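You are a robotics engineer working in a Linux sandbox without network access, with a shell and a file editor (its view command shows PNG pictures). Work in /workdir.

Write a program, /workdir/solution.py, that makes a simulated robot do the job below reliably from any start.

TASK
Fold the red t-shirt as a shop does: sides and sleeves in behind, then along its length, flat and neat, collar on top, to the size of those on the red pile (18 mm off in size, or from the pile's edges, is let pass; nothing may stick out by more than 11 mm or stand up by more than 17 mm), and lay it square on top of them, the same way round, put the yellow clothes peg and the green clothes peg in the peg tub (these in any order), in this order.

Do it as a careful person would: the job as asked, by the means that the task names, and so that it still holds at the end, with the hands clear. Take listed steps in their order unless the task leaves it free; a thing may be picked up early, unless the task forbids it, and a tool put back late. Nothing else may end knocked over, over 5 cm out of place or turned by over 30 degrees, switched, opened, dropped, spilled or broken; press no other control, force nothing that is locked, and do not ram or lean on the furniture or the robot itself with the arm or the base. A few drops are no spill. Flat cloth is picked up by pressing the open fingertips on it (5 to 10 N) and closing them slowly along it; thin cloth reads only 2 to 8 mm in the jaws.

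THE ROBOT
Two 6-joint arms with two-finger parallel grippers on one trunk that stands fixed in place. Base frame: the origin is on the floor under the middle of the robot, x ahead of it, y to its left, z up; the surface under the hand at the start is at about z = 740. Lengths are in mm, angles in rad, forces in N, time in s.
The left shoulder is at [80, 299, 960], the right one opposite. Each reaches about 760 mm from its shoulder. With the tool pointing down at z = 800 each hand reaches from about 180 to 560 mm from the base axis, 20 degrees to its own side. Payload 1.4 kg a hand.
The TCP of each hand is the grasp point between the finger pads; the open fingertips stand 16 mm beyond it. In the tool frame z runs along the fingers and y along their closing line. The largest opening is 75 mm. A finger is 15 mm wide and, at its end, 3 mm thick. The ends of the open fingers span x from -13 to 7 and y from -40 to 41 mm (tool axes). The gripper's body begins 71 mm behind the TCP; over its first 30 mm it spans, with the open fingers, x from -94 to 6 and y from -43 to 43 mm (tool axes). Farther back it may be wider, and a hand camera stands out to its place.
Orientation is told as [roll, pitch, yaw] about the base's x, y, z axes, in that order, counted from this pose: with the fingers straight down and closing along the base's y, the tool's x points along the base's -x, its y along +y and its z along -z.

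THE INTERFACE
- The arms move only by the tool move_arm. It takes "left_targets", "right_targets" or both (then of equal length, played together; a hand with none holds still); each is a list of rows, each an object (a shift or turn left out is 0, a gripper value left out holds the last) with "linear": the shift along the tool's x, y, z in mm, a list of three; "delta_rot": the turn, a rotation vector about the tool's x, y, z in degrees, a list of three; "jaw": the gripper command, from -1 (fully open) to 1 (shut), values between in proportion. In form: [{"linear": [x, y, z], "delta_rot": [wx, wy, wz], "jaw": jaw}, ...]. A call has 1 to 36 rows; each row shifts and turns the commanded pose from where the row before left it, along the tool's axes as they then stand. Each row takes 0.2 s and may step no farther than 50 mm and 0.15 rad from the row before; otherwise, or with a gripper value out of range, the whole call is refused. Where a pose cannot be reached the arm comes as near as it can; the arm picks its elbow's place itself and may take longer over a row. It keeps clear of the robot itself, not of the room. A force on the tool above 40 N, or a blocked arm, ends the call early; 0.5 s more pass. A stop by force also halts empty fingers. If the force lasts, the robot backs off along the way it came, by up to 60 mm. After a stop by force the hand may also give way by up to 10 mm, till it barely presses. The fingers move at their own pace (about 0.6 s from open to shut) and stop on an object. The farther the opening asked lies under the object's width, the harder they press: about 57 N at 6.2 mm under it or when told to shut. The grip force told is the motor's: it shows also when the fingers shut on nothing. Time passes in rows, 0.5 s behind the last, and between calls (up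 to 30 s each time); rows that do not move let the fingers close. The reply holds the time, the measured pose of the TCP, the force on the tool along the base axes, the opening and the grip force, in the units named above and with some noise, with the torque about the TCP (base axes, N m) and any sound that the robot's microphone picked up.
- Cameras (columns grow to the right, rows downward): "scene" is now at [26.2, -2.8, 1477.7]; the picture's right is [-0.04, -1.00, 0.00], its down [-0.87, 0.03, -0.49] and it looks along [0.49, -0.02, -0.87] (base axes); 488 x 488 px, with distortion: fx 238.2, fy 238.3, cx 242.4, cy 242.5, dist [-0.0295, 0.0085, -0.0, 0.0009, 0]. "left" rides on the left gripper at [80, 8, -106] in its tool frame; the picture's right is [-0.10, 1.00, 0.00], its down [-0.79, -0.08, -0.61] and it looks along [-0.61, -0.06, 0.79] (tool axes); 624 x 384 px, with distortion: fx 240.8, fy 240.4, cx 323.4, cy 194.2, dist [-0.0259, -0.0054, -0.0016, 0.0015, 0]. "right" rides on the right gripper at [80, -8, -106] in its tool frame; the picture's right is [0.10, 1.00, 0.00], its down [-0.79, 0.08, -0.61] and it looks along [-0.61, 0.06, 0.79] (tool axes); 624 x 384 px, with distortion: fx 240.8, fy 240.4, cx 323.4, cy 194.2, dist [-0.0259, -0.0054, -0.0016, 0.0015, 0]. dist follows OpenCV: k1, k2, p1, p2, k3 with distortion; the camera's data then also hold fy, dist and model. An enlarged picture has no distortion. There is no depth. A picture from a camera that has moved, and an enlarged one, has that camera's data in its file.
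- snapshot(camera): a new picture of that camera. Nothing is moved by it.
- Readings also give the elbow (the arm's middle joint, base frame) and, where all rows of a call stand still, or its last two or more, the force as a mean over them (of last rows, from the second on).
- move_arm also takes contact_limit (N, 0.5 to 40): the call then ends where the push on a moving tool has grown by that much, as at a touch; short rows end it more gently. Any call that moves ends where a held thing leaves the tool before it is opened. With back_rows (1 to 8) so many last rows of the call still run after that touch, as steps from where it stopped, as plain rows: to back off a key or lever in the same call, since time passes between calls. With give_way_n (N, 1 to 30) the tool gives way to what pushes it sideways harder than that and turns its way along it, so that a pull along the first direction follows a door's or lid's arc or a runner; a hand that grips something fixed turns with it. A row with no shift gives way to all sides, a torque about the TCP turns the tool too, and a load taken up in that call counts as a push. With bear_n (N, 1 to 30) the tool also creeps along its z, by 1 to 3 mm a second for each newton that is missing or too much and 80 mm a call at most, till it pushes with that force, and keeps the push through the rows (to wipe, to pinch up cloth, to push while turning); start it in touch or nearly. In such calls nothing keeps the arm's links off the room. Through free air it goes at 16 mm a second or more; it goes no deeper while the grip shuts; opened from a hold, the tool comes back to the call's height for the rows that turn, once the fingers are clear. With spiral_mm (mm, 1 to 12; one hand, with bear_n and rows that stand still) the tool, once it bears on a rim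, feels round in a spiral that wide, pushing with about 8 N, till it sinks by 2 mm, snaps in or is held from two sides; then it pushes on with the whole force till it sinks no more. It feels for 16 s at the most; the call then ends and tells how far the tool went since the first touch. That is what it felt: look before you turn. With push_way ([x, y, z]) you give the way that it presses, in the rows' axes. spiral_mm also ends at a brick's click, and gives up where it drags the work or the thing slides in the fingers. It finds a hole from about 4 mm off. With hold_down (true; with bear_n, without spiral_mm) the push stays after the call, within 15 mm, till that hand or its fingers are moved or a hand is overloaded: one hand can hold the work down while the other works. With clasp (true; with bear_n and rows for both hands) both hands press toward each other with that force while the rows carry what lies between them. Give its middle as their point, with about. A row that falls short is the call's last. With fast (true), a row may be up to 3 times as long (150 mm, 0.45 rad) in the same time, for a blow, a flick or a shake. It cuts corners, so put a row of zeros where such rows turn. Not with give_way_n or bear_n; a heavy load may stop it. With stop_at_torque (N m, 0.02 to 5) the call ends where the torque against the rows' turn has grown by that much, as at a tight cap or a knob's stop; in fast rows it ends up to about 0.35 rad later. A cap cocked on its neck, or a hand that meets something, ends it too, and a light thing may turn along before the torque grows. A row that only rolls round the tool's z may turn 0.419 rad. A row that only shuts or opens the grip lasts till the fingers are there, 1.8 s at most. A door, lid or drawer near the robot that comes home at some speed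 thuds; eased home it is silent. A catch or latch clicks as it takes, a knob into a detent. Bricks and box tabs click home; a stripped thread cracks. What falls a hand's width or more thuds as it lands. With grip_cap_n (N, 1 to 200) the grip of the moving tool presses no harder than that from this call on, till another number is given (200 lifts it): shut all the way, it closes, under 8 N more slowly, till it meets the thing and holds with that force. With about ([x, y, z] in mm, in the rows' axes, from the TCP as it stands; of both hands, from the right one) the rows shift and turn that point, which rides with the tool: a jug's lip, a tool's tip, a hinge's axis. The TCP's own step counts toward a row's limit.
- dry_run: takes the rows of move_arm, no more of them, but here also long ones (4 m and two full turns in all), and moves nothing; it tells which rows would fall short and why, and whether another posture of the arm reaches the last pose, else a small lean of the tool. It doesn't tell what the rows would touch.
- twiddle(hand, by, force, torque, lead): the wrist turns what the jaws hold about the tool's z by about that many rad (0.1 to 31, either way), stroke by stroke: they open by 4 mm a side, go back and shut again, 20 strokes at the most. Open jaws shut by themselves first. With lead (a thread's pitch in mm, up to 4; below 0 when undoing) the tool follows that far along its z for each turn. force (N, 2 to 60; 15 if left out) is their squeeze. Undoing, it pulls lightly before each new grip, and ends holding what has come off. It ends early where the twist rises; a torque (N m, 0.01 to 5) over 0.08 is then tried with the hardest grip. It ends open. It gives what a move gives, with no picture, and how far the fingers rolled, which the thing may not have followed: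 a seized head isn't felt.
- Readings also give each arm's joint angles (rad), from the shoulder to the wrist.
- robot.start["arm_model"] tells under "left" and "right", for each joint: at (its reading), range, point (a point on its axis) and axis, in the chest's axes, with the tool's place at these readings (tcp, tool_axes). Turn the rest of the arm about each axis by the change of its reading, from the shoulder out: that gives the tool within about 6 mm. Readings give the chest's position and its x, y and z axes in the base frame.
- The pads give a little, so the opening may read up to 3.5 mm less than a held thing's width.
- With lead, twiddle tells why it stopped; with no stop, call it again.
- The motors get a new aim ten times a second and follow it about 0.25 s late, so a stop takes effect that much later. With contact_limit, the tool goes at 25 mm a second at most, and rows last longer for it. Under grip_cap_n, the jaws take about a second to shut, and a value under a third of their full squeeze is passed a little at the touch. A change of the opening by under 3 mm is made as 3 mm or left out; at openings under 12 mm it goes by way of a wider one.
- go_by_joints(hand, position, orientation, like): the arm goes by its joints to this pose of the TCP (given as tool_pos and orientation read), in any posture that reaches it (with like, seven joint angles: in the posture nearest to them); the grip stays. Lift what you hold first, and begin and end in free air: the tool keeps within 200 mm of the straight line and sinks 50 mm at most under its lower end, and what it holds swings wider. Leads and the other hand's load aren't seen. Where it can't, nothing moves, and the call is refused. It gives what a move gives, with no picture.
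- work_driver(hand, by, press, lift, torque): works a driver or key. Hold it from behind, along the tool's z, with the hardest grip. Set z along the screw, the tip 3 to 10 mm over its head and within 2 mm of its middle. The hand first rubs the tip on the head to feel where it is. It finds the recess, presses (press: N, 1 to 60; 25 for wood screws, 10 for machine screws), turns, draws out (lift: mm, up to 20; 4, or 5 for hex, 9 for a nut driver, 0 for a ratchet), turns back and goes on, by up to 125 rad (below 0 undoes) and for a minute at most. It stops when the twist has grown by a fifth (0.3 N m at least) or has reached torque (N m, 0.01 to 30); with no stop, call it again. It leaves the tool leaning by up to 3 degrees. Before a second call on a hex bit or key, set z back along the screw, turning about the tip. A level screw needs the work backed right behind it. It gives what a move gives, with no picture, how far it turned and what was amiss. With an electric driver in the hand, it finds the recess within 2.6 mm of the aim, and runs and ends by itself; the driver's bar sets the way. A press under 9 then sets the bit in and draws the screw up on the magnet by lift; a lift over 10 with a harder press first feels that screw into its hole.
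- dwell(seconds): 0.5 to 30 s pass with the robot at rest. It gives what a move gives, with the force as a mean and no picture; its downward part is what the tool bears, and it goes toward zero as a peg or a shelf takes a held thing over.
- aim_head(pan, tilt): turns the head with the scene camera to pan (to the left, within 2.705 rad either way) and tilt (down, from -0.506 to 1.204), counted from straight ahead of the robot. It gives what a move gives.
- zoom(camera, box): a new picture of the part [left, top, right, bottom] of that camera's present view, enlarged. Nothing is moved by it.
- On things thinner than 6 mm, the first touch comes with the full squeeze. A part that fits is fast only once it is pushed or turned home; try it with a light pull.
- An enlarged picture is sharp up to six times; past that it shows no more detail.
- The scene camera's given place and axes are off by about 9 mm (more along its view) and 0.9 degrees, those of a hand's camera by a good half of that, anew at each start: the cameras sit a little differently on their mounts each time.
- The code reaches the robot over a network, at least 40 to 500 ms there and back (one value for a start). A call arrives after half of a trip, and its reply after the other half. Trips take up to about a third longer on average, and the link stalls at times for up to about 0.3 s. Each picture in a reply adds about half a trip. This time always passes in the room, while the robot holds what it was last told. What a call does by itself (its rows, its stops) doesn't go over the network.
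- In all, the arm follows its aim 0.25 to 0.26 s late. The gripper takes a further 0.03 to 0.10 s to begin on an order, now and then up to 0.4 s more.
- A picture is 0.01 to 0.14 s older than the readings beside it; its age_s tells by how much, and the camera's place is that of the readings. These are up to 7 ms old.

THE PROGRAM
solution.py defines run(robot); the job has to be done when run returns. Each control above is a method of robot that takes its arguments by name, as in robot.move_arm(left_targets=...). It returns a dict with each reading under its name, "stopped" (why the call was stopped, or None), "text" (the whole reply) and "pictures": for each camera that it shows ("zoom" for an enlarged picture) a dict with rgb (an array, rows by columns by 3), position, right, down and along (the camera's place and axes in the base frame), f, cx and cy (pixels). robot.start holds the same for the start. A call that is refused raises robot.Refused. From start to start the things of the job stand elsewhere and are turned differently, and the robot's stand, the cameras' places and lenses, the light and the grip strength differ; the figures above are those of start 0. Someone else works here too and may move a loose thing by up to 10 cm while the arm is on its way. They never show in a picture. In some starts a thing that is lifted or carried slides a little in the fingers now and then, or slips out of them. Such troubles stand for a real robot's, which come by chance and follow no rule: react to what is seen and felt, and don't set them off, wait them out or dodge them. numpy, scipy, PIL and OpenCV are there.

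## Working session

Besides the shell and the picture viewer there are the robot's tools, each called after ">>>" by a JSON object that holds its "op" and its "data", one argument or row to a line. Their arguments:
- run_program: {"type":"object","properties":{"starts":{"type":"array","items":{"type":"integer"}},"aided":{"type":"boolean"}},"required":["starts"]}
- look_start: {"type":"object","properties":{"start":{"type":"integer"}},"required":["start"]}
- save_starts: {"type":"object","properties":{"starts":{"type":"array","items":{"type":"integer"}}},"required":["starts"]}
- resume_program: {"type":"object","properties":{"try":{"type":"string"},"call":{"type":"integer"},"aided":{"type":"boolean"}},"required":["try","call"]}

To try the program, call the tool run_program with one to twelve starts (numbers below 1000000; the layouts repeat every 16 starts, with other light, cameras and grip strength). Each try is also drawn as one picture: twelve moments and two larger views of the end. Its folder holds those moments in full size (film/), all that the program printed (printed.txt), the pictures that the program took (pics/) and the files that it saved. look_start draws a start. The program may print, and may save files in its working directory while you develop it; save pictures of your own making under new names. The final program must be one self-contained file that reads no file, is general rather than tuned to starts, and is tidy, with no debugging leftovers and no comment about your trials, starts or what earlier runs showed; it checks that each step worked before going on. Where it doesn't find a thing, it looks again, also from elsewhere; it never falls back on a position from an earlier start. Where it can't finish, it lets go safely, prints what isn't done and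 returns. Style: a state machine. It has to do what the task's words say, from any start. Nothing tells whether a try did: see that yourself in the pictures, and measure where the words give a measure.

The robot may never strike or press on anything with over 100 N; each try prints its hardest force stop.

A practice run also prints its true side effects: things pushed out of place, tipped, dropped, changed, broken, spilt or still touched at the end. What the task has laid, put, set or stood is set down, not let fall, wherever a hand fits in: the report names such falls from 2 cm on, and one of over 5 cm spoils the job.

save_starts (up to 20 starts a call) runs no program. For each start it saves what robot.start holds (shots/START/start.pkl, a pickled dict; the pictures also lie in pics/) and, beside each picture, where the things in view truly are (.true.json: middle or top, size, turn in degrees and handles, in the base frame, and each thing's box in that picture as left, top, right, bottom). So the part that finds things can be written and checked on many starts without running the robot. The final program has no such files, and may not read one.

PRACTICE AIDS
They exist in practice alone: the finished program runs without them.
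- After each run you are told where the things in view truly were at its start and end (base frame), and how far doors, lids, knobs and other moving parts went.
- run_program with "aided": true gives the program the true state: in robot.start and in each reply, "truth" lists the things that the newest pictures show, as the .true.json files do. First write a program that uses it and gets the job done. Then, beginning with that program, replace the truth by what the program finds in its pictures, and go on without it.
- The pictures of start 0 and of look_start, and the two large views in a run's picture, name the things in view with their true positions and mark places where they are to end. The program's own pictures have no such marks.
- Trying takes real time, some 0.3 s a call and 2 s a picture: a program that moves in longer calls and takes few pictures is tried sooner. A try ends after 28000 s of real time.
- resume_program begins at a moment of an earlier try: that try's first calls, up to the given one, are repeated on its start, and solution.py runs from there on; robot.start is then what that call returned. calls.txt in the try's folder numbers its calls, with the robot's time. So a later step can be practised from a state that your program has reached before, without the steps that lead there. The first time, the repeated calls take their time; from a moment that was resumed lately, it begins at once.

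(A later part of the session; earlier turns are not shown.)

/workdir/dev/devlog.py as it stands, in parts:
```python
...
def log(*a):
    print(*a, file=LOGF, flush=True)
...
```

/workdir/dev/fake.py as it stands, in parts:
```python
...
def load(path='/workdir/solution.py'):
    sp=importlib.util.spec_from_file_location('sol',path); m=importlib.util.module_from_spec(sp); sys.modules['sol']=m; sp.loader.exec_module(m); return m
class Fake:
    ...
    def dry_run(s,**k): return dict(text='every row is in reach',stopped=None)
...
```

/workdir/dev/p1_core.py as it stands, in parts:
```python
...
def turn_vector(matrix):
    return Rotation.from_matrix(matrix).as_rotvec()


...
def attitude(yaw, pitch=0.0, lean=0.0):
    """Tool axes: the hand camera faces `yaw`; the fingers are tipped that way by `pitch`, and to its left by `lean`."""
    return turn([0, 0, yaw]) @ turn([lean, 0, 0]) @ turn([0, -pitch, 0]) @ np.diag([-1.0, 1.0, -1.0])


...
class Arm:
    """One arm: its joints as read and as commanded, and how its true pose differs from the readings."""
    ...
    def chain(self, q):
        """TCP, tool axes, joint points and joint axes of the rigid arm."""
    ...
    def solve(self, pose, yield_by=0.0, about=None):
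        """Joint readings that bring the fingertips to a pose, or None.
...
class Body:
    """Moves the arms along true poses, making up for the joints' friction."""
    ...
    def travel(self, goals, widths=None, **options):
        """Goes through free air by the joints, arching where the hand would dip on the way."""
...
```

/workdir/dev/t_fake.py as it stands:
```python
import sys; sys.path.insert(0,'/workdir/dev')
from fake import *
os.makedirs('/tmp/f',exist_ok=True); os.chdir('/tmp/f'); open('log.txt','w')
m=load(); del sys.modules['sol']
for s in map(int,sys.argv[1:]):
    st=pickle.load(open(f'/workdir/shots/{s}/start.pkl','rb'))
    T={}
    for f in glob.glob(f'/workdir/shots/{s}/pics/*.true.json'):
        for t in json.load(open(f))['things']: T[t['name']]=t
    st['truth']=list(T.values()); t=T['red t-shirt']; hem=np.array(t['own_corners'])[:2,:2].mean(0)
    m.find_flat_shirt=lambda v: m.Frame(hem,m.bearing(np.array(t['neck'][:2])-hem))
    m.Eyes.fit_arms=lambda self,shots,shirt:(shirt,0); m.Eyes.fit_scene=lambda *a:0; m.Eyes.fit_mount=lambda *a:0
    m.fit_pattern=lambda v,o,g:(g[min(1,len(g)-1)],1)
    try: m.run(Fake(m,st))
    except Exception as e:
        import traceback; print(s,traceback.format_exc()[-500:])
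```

```bash
cd /workdir; cat > dev/layouts.py <<'E'
import json,glob,numpy as np,cv2
PILE={0:(363,-525,-1),1:(358,-585,5),2:(455,-680,0),4:(370,-723,-2),5:(457,-684,-20),6:(436,-666,1),7:(347,-588,-12),8:(361,-420,2),9:(362,-474,13),12:(593,-609,-12),14:(362,-510,6),15:(383,-491,4)}
def things(s):
    T={}
    for f in glob.glob(f'/workdir/shots/{s}/pics/*.true.json'):
        for t in json.load(open(f))['things']: T.setdefault(t['name'],t)
    return T
if __name__=='__main__':
    ims=[]
    for s in range(16):
        T=things(s); im=np.full((300,440,3),255,np.uint8)
        P=lambda p:np.int32(np.c_[(520-np.asarray(p)[:,1])/3.3,(950-np.asarray(p)[:,0])/3.3])
        def box(c,size,yaw,col):
            a=np.radians(yaw); R=np.array([[np.cos(a),np.sin(a)],[-np.sin(a),np.cos(a)]])
            cv2.polylines(im,[P(np.array([[1,1],[1,-1],[-1,-1],[-1,1]])*np.array(size[:2])/2@R+c[:2])],True,col,1)
        for y in range(-800,501,100): cv2.line(im,tuple(P([[0,y]])[0].tolist()),tuple(P([[950,y]])[0].tolist()),(235,235,235) if y else (170,170,170))
        for x in range(0,901,100): cv2.line(im,tuple(P([[x,-900]])[0].tolist()),tuple(P([[x,520]])[0].tolist()),(235,235,235))
        box(np.array([80,0]),[170,800],0,(0,0,0))
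        c=np.array(T['red t-shirt']['own_corners'])[:,:2]; cv2.polylines(im,[P(np.vstack([c[:3],[T['red t-shirt']['neck'][:2]],c[3:]]))],True,(0,0,255))
        o=[]
        for n,col in (('yellow clothes peg',(0,160,200)),('green clothes peg',(0,160,0)),('peg tub',(255,0,0))):
            if n in T: t=T[n]; box(np.array(t['centre']),t['size'],t['yaw'],col); o.append((t['centre'][:2],t['yaw']))
            else: o.append(None)
        pl=[t for n,t in T.items() if 'folded' in n]
        if s in PILE: box(np.array(PILE[s]),[244,215],PILE[s][2],(0,0,160))
        print(s,c[:2].mean(0),o,[(t['centre'],t.get('size')) for t in pl][:1])
        cv2.putText(im,str(s),(5,20),0,0.6,(0,0,0)); ims.append(im)
    cv2.imwrite('/tmp/a.png',np.vstack([np.hstack(ims[i:i+4]) for i in range(0,16,4)]))
E
python dev/layouts.py
```

```text
0 [ 197. -104.] [([304.0, 363.0], 162.0), ([339.0, 225.0], -67.0), ([435.0, 290.0], -90.0)] []
1 [ 188.5 -188.5] [([345.0, 145.0], -109.0), ([238.0, 128.0], 124.0), ([435.0, 190.0], -90.0)] []
2 [ 247.5 -257. ] [([382.0, 193.0], 110.0), ([364.0, -13.0], -179.0), ([485.0, 140.0], -90.0)] []
3 [ 234. -245.] [([335.0, 137.0], -81.0), ([342.0, 43.0], -178.0), ([485.0, 140.0], -90.0)] []
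4 [ 234. -295.] [([322.0, 144.0], -77.0), ([310.0, 54.0], -146.0), ([485.0, 90.0], -90.0)] []
5 [ 264.5 -281.5] [([337.0, 168.0], -113.0), ([391.0, 12.0], 108.0), ([535.0, 90.0], -90.0)] []
6 [ 184. -245.] [([217.0, 217.0], -1.0), ([281.0, 74.0], 4.0), ([435.0, 140.0], -90.0)] []
7 [ 199.5 -199.5] [([282.0, 242.0], 173.0), ([350.0, 44.0], -141.0), ([435.0, 190.0], -90.0)] []
8 [234. -95.] [([362.0, 314.0], 3.0), ([265.0, 125.0], 168.0), ([485.0, 290.0], -90.0)] [([361.0, -420.0, 771.0], [215.0, 244.0, 21.0])]
9 [ 194.5 -100.5] [([219.0, 344.0], -113.0), ([264.0, 244.0], 26.0), ([435.0, 290.0], -90.0)] []
10 [ 184. -245.] [([241.0, 176.0], 33.0), ([301.0, 75.0], -15.0), ([435.0, 140.0], -90.0)] []
11 [ 234. -245.] [([349.0, 176.0], -128.0), ([269.0, 12.0], 141.0), ([485.0, 140.0], -90.0)] []
12 [ 284. -195.] [([299.0, 234.0], 112.0), ([440.0, 34.0], 178.0), ([486.0, 226.0], 57.0)] []
13 [ 234. -245.] [([330.0, 168.0], -107.0), ([379.0, 36.0], -4.0), ([485.0, 140.0], -90.0)] []
14 [192.5 -98.5] [([323.0, 427.0], -7.0), ([373.0, 141.0], -29.0), ([435.0, 290.0], -90.0)] []
15 [255.5 -89.5] [([366.0, 388.0], -112.0), ([297.0, 273.0], 60.0), ([485.0, 290.0], -90.0)] []
```

View /tmp/a.png

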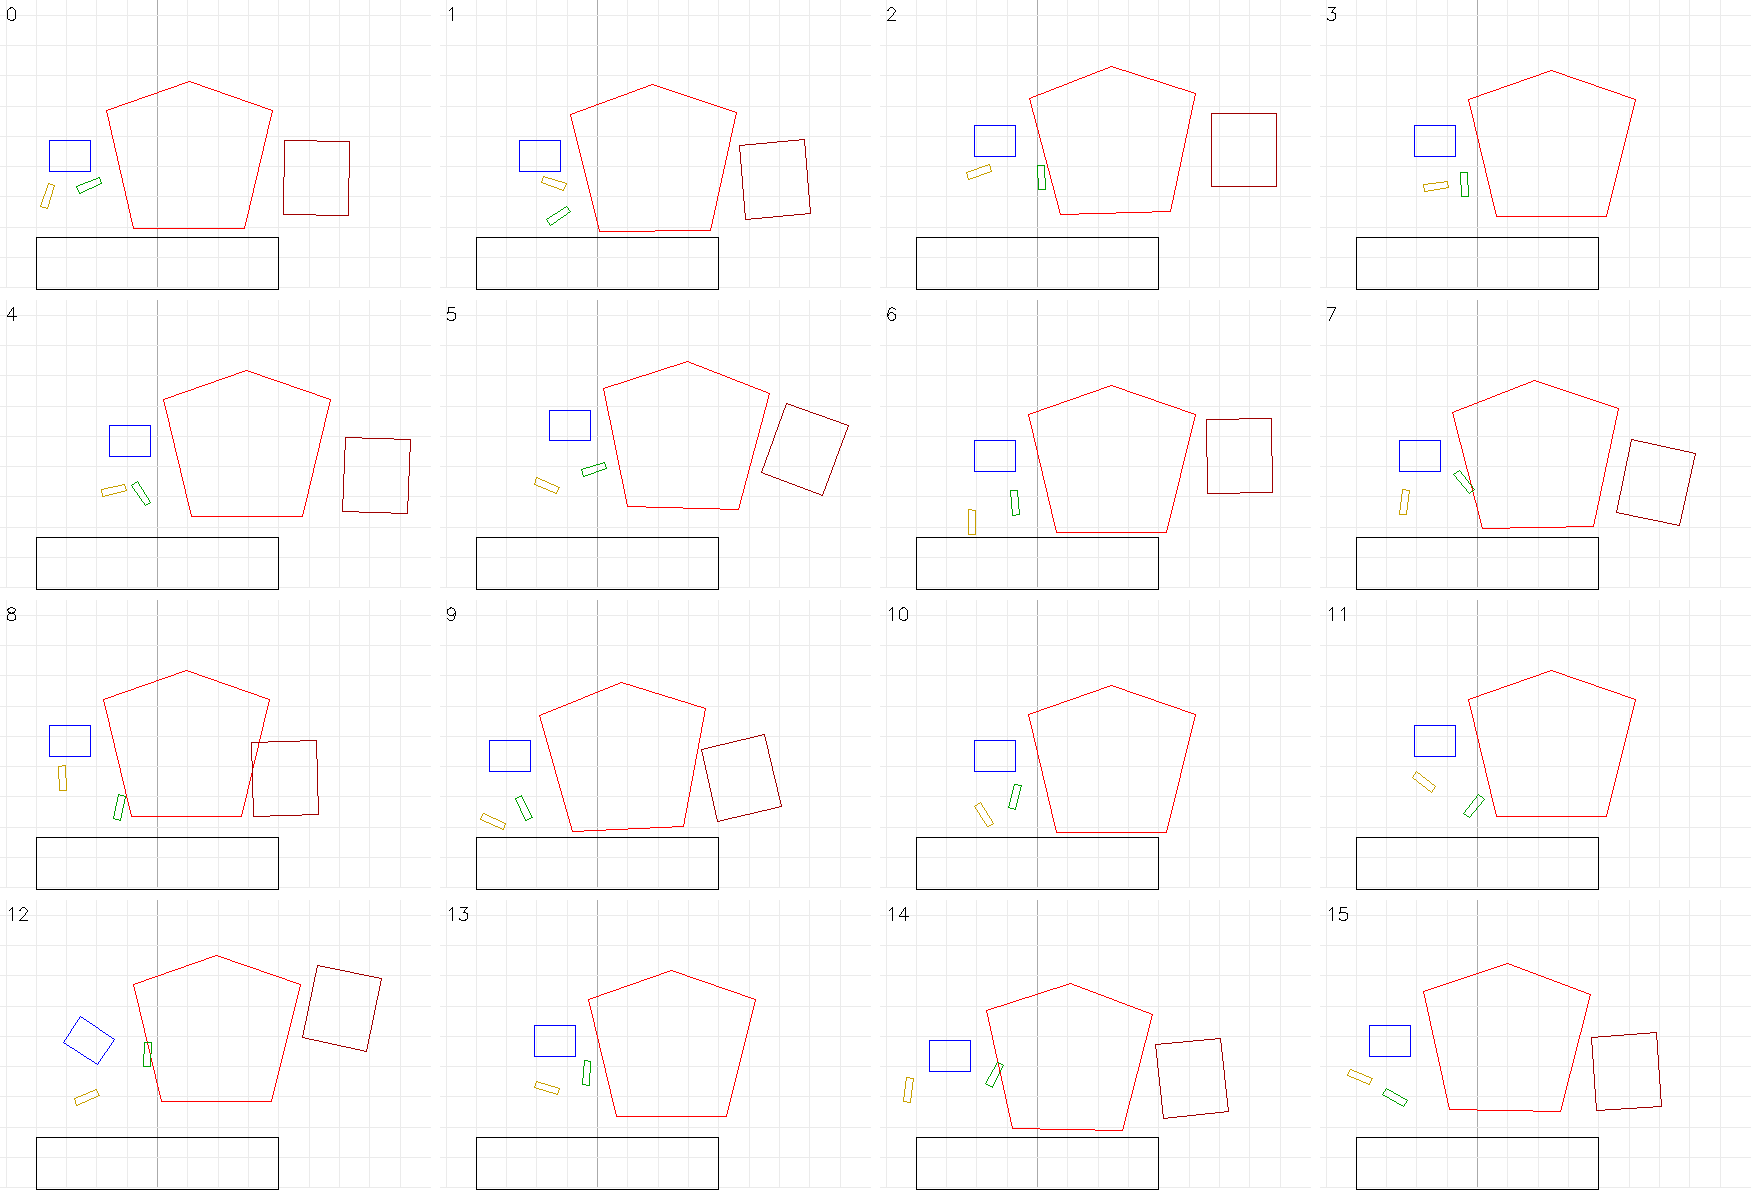

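```bash
cd /workdir; cat > /tmp/t.py <<'E'
import sys,pickle; sys.path.insert(0,'dev')
from p1_core import *
np.set_printoptions(precision=2,suppress=True,linewidth=200)
st=pickle.load(open('shots/0/start.pkl','rb'))
L=Arm('left',st); R=Arm('right',st)
print(L.base,R.base,L.points[1]); print(L.limits.T); print(R.limits.T)
for x,y in [(200,5),(200,-82),(196,-138),(246,-188),(277,-175),(260,-150),(246,12),(296,-88)]:
    print((x,y),round(np.linalg.norm(np.array([x,y])-L.base)))
    for yaw in (0,-0.3,-0.6):
        print('  yaw',yaw,''.join('X' if L.solve((np.array([x,y,742.]),attitude(yaw,p))) is not None else '.' for p in np.arange(-0.7,0.71,0.1)),
          'lean -.1',''.join('X' if L.solve((np.array([x,y,742.]),attitude(yaw,p,-.1))) is not None else '.' for p in np.arange(-0.7,0.71,0.1)),
          'lean -.2',''.join('X' if L.solve((np.array([x,y,742.]),attitude(yaw,p,-.2))) is not None else '.' for p in np.arange(-0.7,0.71,0.1)))
E
python /tmp/t.py; grep -n "fall short" -r runs/014_start0/log.txt | head -3; grep -h "fall short" runs/01*/log.txt | cut -c1-400 | sort | uniq | head -10
```

```text
[ 60.  299.8] [  60.  -300.2] [ 80. 299. 960.]
[[-2.51 -1.47  0.54 -1.47  0.1  -1.99]
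 [ 2.95  1.99  2.98  1.47  3.04  1.99]]
[[-2.51 -1.47  0.54 -1.47  0.1  -1.99]
 [ 2.95  1.99  2.98  1.47  3.04  1.99]]
(200, 5) 326
  yaw 0 XXXXXXXXXXXXXXX lean -.1 XXXXXXXXXXXXXXX lean -.2 XXXXXXXXXXXXXXX
  yaw -0.3 XXXXXXXXXXXXXXX lean -.1 XXXXXXXXXXXXXXX lean -.2 XXXXXXXXXXXXXXX
  yaw -0.6 .XXXXXXXXXXXXXX lean -.1 .XXXXXXXXXXXXXX lean -.2 .XXXXXXXXXXXXXX
(200, -82) 407
  yaw 0 XXXXXXXXXXXXXXX lean -.1 XXXXXXXXXXXXXXX lean -.2 XXXXXXXXXXXXXXX
  yaw -0.3 ..XXXXXXXXXXXXX lean -.1 ..XXXXXXXXXXXXX lean -.2 .XXXXXXXXXXXXXX
  yaw -0.6 ....XXXXXXXXXXX lean -.1 ...XXXXXXXXXXXX lean -.2 ...XXXXXXXXXXXX
(196, -138) 458
  yaw 0 ...XXXXXXXXXXXX lean -.1 .XXXXXXXXXXXXXX lean -.2 XXXXXXXXXXXXXXX
  yaw -0.3 .....XXXXXXXXXX lean -.1 ....XXXXXXXXXXX lean -.2 ...XXXXXXXXXXXX
  yaw -0.6 ......XXXXXXXXX lean -.1 .....XXXXXXXXXX lean -.2 .....XXXXXXXXXX
(246, -188) 522
  yaw 0 .........XXXXXX lean -.1 ......XXXXXXXXX lean -.2 .....XXXXXXXXXX
  yaw -0.3 .........XXXXXX lean -.1 ........XXXXXXX lean -.2 .......XXXXXXXX
  yaw -0.6 .........XXXXXX lean -.1 ........XXXXXXX lean -.2 ........XXXXXXX
(277, -175) 522
  yaw 0 .........XXXXXX lean -.1 .......XXXXXXXX lean -.2 .....XXXXXXXXXX
  yaw -0.3 .........XXXXXX lean -.1 ........XXXXXXX lean -.2 .......XXXXXXXX
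  yaw -0.6 .........XXXXXX lean -.1 ........XXXXXXX lean -.2 ........XXXXXXX
(260, -150) 492
  yaw 0 ......XXXXXXXXX lean -.1 .....XXXXXXXXXX lean -.2 ...XXXXXXXXXXXX
  yaw -0.3 .......XXXXXXXX lean -.1 ......XXXXXXXXX lean -.2 .....XXXXXXXXXX
  yaw -0.6 ........XXXXXXX lean -.1 .......XXXXXXXX lean -.2 .......XXXXXXXX
(246, 12) 343
  yaw 0 XXXXXXXXXXXXXXX lean -.1 XXXXXXXXXXXXXXX lean -.2 XXXXXXXXXXXXXXX
  yaw -0.3 .XXXXXXXXXXXXXX lean -.1 .XXXXXXXXXXXXXX lean -.2 .XXXXXXXXXXXXXX
  yaw -0.6 ..XXXXXXXXXXXXX lean -.1 ..XXXXXXXXXXXXX lean -.2 ..XXXXXXXXXXXXX
(296, -88) 454
  yaw 0 ....XXXXXXXXXXX lean -.1 ...XXXXXXXXXXXX lean -.2 ..XXXXXXXXXXXXX
  yaw -0.3 .....XXXXXXXXXX lean -.1 .....XXXXXXXXXX lean -.2 ....XXXXXXXXXXX
  yaw -0.6 ......XXXXXXXXX lean -.1 ......XXXXXXXXX lean -.2 .....XXXXXXXXXX
44:  #45 t=41.6 dry_run 6    right hand would fall short: row 4 (row 4: the arm would meet the other arm; short by 14.0 mm and 0.052 rad; no clear posture reaches the last pose from here; it does with the tool turned by [0.087, 0.244, -0.035] rad about the base axes)
104:  #106 t=113.6 dry_run 18    right hand would fall short: row 2, 3, 4, 5, 6, 7 (row 2: the arm would meet the other arm; short by 3.0 mm and 0.0 rad; no clear posture reaches the last pose from here; it does with the tool turned by [0.227, 0.035, 0.122] rad about the base axes)
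105:trouble right hand would fall short: row 2, 3, 4, 5, 6, 7 (row 2: the arm would meet the other arm; short by 3.0 mm and 0.0 rad; no clear posture reaches the last pose from here; it does with the tool turned by [0.227, 0.035, 0.122] rad about the base axes)
  #1 t=0.0 dry_run 1    right hand would fall short: row 1 (row 1: joint 4 at its end (1 is at the shoulder); short by 1352.0 mm and 0.0 rad; no clear posture reaches the last pose from here)
  #106 t=110.7 dry_run 20    right hand would fall short: row 18 (row 18: the arm would meet the other arm; short by 19.0 mm and 0.017 rad; no clear posture reaches the last pose from here; it does with the tool turned by [0.157, -0.175, 0.122] rad about the base axes)
  #106 t=113.1 dry_run 5    left hand would fall short: row 3 (row 3: the arm would meet the other arm; short by 18.0 mm and 0.0 rad; another posture of the arm reaches the last pose)
  #106 t=113.6 dry_run 18    right hand would fall short: row 2, 3, 4, 5, 6, 7 (row 2: the arm would meet the other arm; short by 3.0 mm and 0.0 rad; no clear posture reaches the last pose from here; it does with the tool turned by [0.227, 0.035, 0.122] rad about the base axes)
  #106 t=118.8 dry_run 18    right hand would fall short: row 2, 3, 4, 5, 6, 7 (row 2: the arm would meet the other arm; short by 8.0 mm and 0.017 rad; no clear posture reaches the last pose from here; it does with the tool turned by [0.227, 0.07, 0.105] rad about the base axes)
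  #115 t=140.9 dry_run 13    left hand would fall short: row 11 (row 11: the arm would meet the robot's body; short by 24.0 mm and 0.017 rad; no clear posture reaches the last pose from here; it does with the tool turned by [0.175, 0.192, 0.0] rad about the base axes)
  #2 t=0.0 dry_run 1    right hand would fall short: row 1 (row 1: the arm would meet the robot's body; short by 17.0 mm and 0.0 rad; no clear posture reaches the last pose from here; it does with the tool turned by [-0.192, 0.175, 0.0] rad about the base axes)
  #42 t=42.1 dry_run 11    right hand would fall short: row 9 (row 9: the arm would meet the other arm; short by 17.0 mm and 0.017 rad; no clear posture reaches the last pose from here; it does with the tool turned by [0.087, 0.244, -0.035] rad about the base axes)
  #45 t=41.5 dry_run 6    right hand would fall short: row 4 (row 4: the arm would meet the other arm; short by 12.0 mm and 0.035 rad; no clear posture reaches the last pose from here; it does with the tool turned by [0.087, 0.244, -0.035] rad about the base axes)
  #45 t=41.6 dry_run 6    right hand would fall short: row 4 (row 4: the arm would meet the other arm; short by 14.0 mm and 0.052 rad; no clear posture reaches the last pose from here; it does with the tool turned by [0.087, 0.244, -0.035] rad about the base axes)
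```

```bash
cd /workdir; cat > dev/e5.py <<'E'
def probe(body, paths):
    rows = {}
    for s, poses in paths.items():
        arm = body.arms[s]; before = arm.command; rows[s + '_targets'] = []
        for pose in poses:
            q = arm.solve(pose)
            if q is None: return 'i'
            after = arm.chain(q)[:2]
            rows[s + '_targets'].append({"linear": (before[1].T @ (after[0] - before[0])).tolist(), "delta_rot": np.degrees(turn_vector(before[1].T @ after[1])).tolist()})
            before = after
    t = body.robot.dry_run(**rows)['text']
    if 'fall short' not in t: return 'X'
    import re
    m = re.search(r'row (\d+): ([^;]*); short by ([\d.]+)', t)
    return ('b' if 'body' in t else 'a' if 'other arm' in t else '?') + m.group(1) + ':' + str(int(float(m.group(3))))
def P(x, y, z, *a): return np.array([x, y, z], float), attitude(*a)
def run(robot):
    body = Body(robot)
    body.travel({"left": P(330, 190, 930, -0.3), "right": P(330, -450, 930, -0.3)})
    log('(a)')
    for y in (5, -140):
        for yaw in (0, -0.3, -0.6):
            for x in (185, 200, 215, 235, 260):
                log(y, yaw, x, [probe(body, {'left': [P(330, y, 900, yaw, 0.1), P(x + 60, y, 790, yaw, p), P(x, y, 735, yaw, p)]}) for p in (0, -0.15, -0.3, -0.45, -0.6)])
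    log('(b)')
    for s, y in (('left', -20), ('left', 200), ('right', -480), ('right', -280)):
        for x in (260, 280, 300, 320):
            log(s, y, x, [probe(body, {s: [P(380, y, 900, -1.57, 0, .2), P(x, y, 740, -1.57, 0, l)]}) for l in (0, 0.3, 0.5, 0.7)])
    log('(c) left far, right near')
    for y in (200, 100, 0, -120, -240):
        for yl, yr in ((-.6, .6), (-1., 1.), (-1.4, 1.4), (-1.4, -1.4), (-.6, 1.4), (-1.2, 0.3)):
            pl = 0.45 if y > -100 else 0.6 if y > -200 else 0.8
            log(y, yl, yr, [probe(body, {'left': [P(480, 250, 850, yl, 0.4), P(480, y + 150, 790, yl, pl), P(480, y, 745, yl, pl)], 'right': [P(310, -350, 850, yr, .3), P(310, y - 150, 790, yr, pr), P(310, y, 745, yr, pr)]}) for pr in (0.1, 0.3, 0.5, 0.7)])
    log('(c) right far, left near')
    for y in (200, 100, 0, -120, -240):
        for yl, yr in ((-.6, .6), (-1., 1.), (-1.4, 1.4), (-1.4, -1.0), (-.6, 1.4), (-1.2, 0.3)):
            pr = 0.7 if y > 150 else 0.5
            log(y, yl, yr, [probe(body, {'left': [P(310, 300, 850, yl, 0.4), P(310, y + 150, 790, yl, pl), P(310, y, 745, yl, pl)], 'right': [P(480, -350, 850, yr, .3), P(480, y - 150, 790, yr, pr), P(480, y, 745, yr, pr)]}) for pl in (0.1, 0.3, 0.5, 0.7)])
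E
cat dev/p1_core.py dev/devlog.py dev/e5.py > solution.py; python dev/t_fake.py 0; head -5 /tmp/f/log.txt
```

```text
(a)
5 0 185 ['X', 'X', 'X', 'X', 'X']
5 0 200 ['X', 'X', 'X', 'X', 'X']
5 0 215 ['X', 'X', 'X', 'X', 'X']
5 0 235 ['X', 'X', 'X', 'X', 'i']
```

>>> {"op": "run_program", "data": {
  "starts": [0],
  "aided": true
}}

```text
start 0: the program ran to its end; ended at 31 s after 278 calls; force stops 0; side effects: none; picture: runs/015_start0/film.png
truly, at the start (base frame, mm): red t-shirt middle [457.0, -104.0, 742.0], its own corners (two of the hem, then the upper outer ends) [[197.0, 78.0, 742.0], [197.0, -286.0, 743.0], [584.0, -378.0, 742.0], [584.0, 170.0, 742.0]], the middle of its top edge [681.0, -104.0, 742.0], 100% lying open; yellow clothes peg middle [304.0, 363.0, 748.0], turned 162.0 degrees; tub top [435.0, 290.0, 744.0], turned -90.0 degrees; green clothes peg middle [339.0, 225.0, 748.0], turned -67.0 degrees; peg tub middle [435.0, 290.0, 760.0], turned -90.0 degrees
truly, at the end (base frame, mm): red t-shirt middle [457.0, -104.0, 742.0], its own corners (two of the hem, then the upper outer ends) [[197.0, 78.0, 742.0], [197.0, -286.0, 743.0], [584.0, -378.0, 742.0], [584.0, 170.0, 742.0]], the middle of its top edge [681.0, -104.0, 742.0], 100% lying open; yellow clothes peg middle [304.0, 363.0, 748.0], turned 162.0 degrees; tub top [435.0, 290.0, 744.0], turned -90.0 degrees; green clothes peg middle [339.0, 225.0, 748.0], turned -67.0 degrees; folded red t-shirt middle [363.0, -525.0, 771.0], turned -91.0 degrees; folded red t-shirt middle [360.0, -534.0, 750.0], turned -93.0 degrees; peg tub middle [435.0, 290.0, 760.0], turned -90.0 degrees
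```

```bash
cd /workdir; cat runs/015_start0/log.txt | tr -d "',"
```

```text
(a)
5 0 185 [X X X X X]
5 0 200 [X X X X X]
5 0 215 [X X X X X]
5 0 235 [X X X X i]
5 0 260 [X X X X i]
5 -0.3 185 [X X X X i]
5 -0.3 200 [X X X X i]
5 -0.3 215 [X X X X i]
5 -0.3 235 [X X X i i]
5 -0.3 260 [X X X i i]
5 -0.6 185 [b3:25 b3:13 X X i]
5 -0.6 200 [b3:4 X X i i]
5 -0.6 215 [X X X i i]
5 -0.6 235 [X X X i i]
5 -0.6 260 [X X X i i]
-140 0 185 [i i i i i]
-140 0 200 [i i i i i]
-140 0 215 [i i i i i]
-140 0 235 [i i i i i]
-140 0 260 [i i i i i]
-140 -0.3 185 [i i i i i]
-140 -0.3 200 [i i i i i]
-140 -0.3 215 [i i i i i]
-140 -0.3 235 [i i i i i]
-140 -0.3 260 [i i i i i]
-140 -0.6 185 [i i i i i]
-140 -0.6 200 [i i i i i]
-140 -0.6 215 [i i i i i]
-140 -0.6 235 [i i i i i]
-140 -0.6 260 [i i i i i]
(b)
left -20 260 [X X X b2:21]
left -20 280 [X X X b2:9]
left -20 300 [X X X X]
left -20 320 [X X X X]
left 200 260 [X X X b2:23]
left 200 280 [X X X b2:11]
left 200 300 [X X X X]
left 200 320 [X X X X]
right -480 260 [X X X b2:16]
right -480 280 [X X X X]
right -480 300 [X X X X]
right -480 320 [X X X X]
right -280 260 [X X i i]
right -280 280 [X X i i]
right -280 300 [X X i i]
right -280 320 [X X X i]
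(c) left far right near
200 -0.6 0.6 [i i X X]
200 -1.0 1.0 [i X X X]
200 -1.4 1.4 [i X X X]
200 -1.4 -1.4 [i i i i]
200 -0.6 1.4 [i X X X]
200 -1.2 0.3 [i i b3:13 b2:80]
100 -0.6 0.6 [X X X X]
100 -1.0 1.0 [a3:25 X X X]
100 -1.4 1.4 [X X X X]
100 -1.4 -1.4 [i i i i]
100 -0.6 1.4 [a3:47 a3:20 X X]
100 -1.2 0.3 [a3:11 X X b2:70]
0 -0.6 0.6 [a3:49 X X X]
0 -1.0 1.0 [a3:20 X X X]
0 -1.4 1.4 [X X X X]
0 -1.4 -1.4 [i i i i]
0 -0.6 1.4 [a3:30 a3:13 X X]
0 -1.2 0.3 [a3:21 X b3:86 b2:51]
-120 -0.6 0.6 [a3:30 a3:11 X X]
-120 -1.0 1.0 [a3:20 X X X]
-120 -1.4 1.4 [X X X X]
-120 -1.4 -1.4 [X i i i]
-120 -0.6 1.4 [a3:31 a3:11 X X]
-120 -1.2 0.3 [a3:11 X X b2:24]
-240 -0.6 0.6 [i i i i]
-240 -1.0 1.0 [i i i i]
-240 -1.4 1.4 [i i i i]
-240 -1.4 -1.4 [i i i i]
-240 -0.6 1.4 [i i i i]
-240 -1.2 0.3 [i i i i]
(c) right far left near
200 -0.6 0.6 [a3:32 a3:14 X X]
200 -1.0 1.0 [a3:11 X X X]
200 -1.4 1.4 [i i i i]
200 -1.4 -1.0 [i i i i]
200 -0.6 1.4 [i i i i]
200 -1.2 0.3 [i i i i]
100 -0.6 0.6 [a3:30 X X X]
100 -1.0 1.0 [a3:22 X X X]
100 -1.4 1.4 [X X X X]
100 -1.4 -1.0 [i i i i]
100 -0.6 1.4 [X X X X]
100 -1.2 0.3 [a3:51 a3:21 X X]
0 -0.6 0.6 [X a3:19 X X]
0 -1.0 1.0 [a3:33 X X X]
0 -1.4 1.4 [X X X X]
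0 -1.4 -1.0 [a3:12 X X X]
0 -0.6 1.4 [X X X X]
0 -1.2 0.3 [a3:60 a3:20 X X]
-120 -0.6 0.6 [a3:50 a3:22 X X]
-120 -1.0 1.0 [a3:36 X X X]
-120 -1.4 1.4 [X X X X]
-120 -1.4 -1.0 [X X X X]
-120 -0.6 1.4 [X X X X]
-120 -1.2 0.3 [a3:59 a3:39 a3:4 X]
-240 -0.6 0.6 [i i X X]
-240 -1.0 1.0 [i i X X]
-240 -1.4 1.4 [i i X X]
-240 -1.4 -1.0 [i i X X]
-240 -0.6 1.4 [i i X X]
-240 -1.2 0.3 [i i a3:5 X]
```

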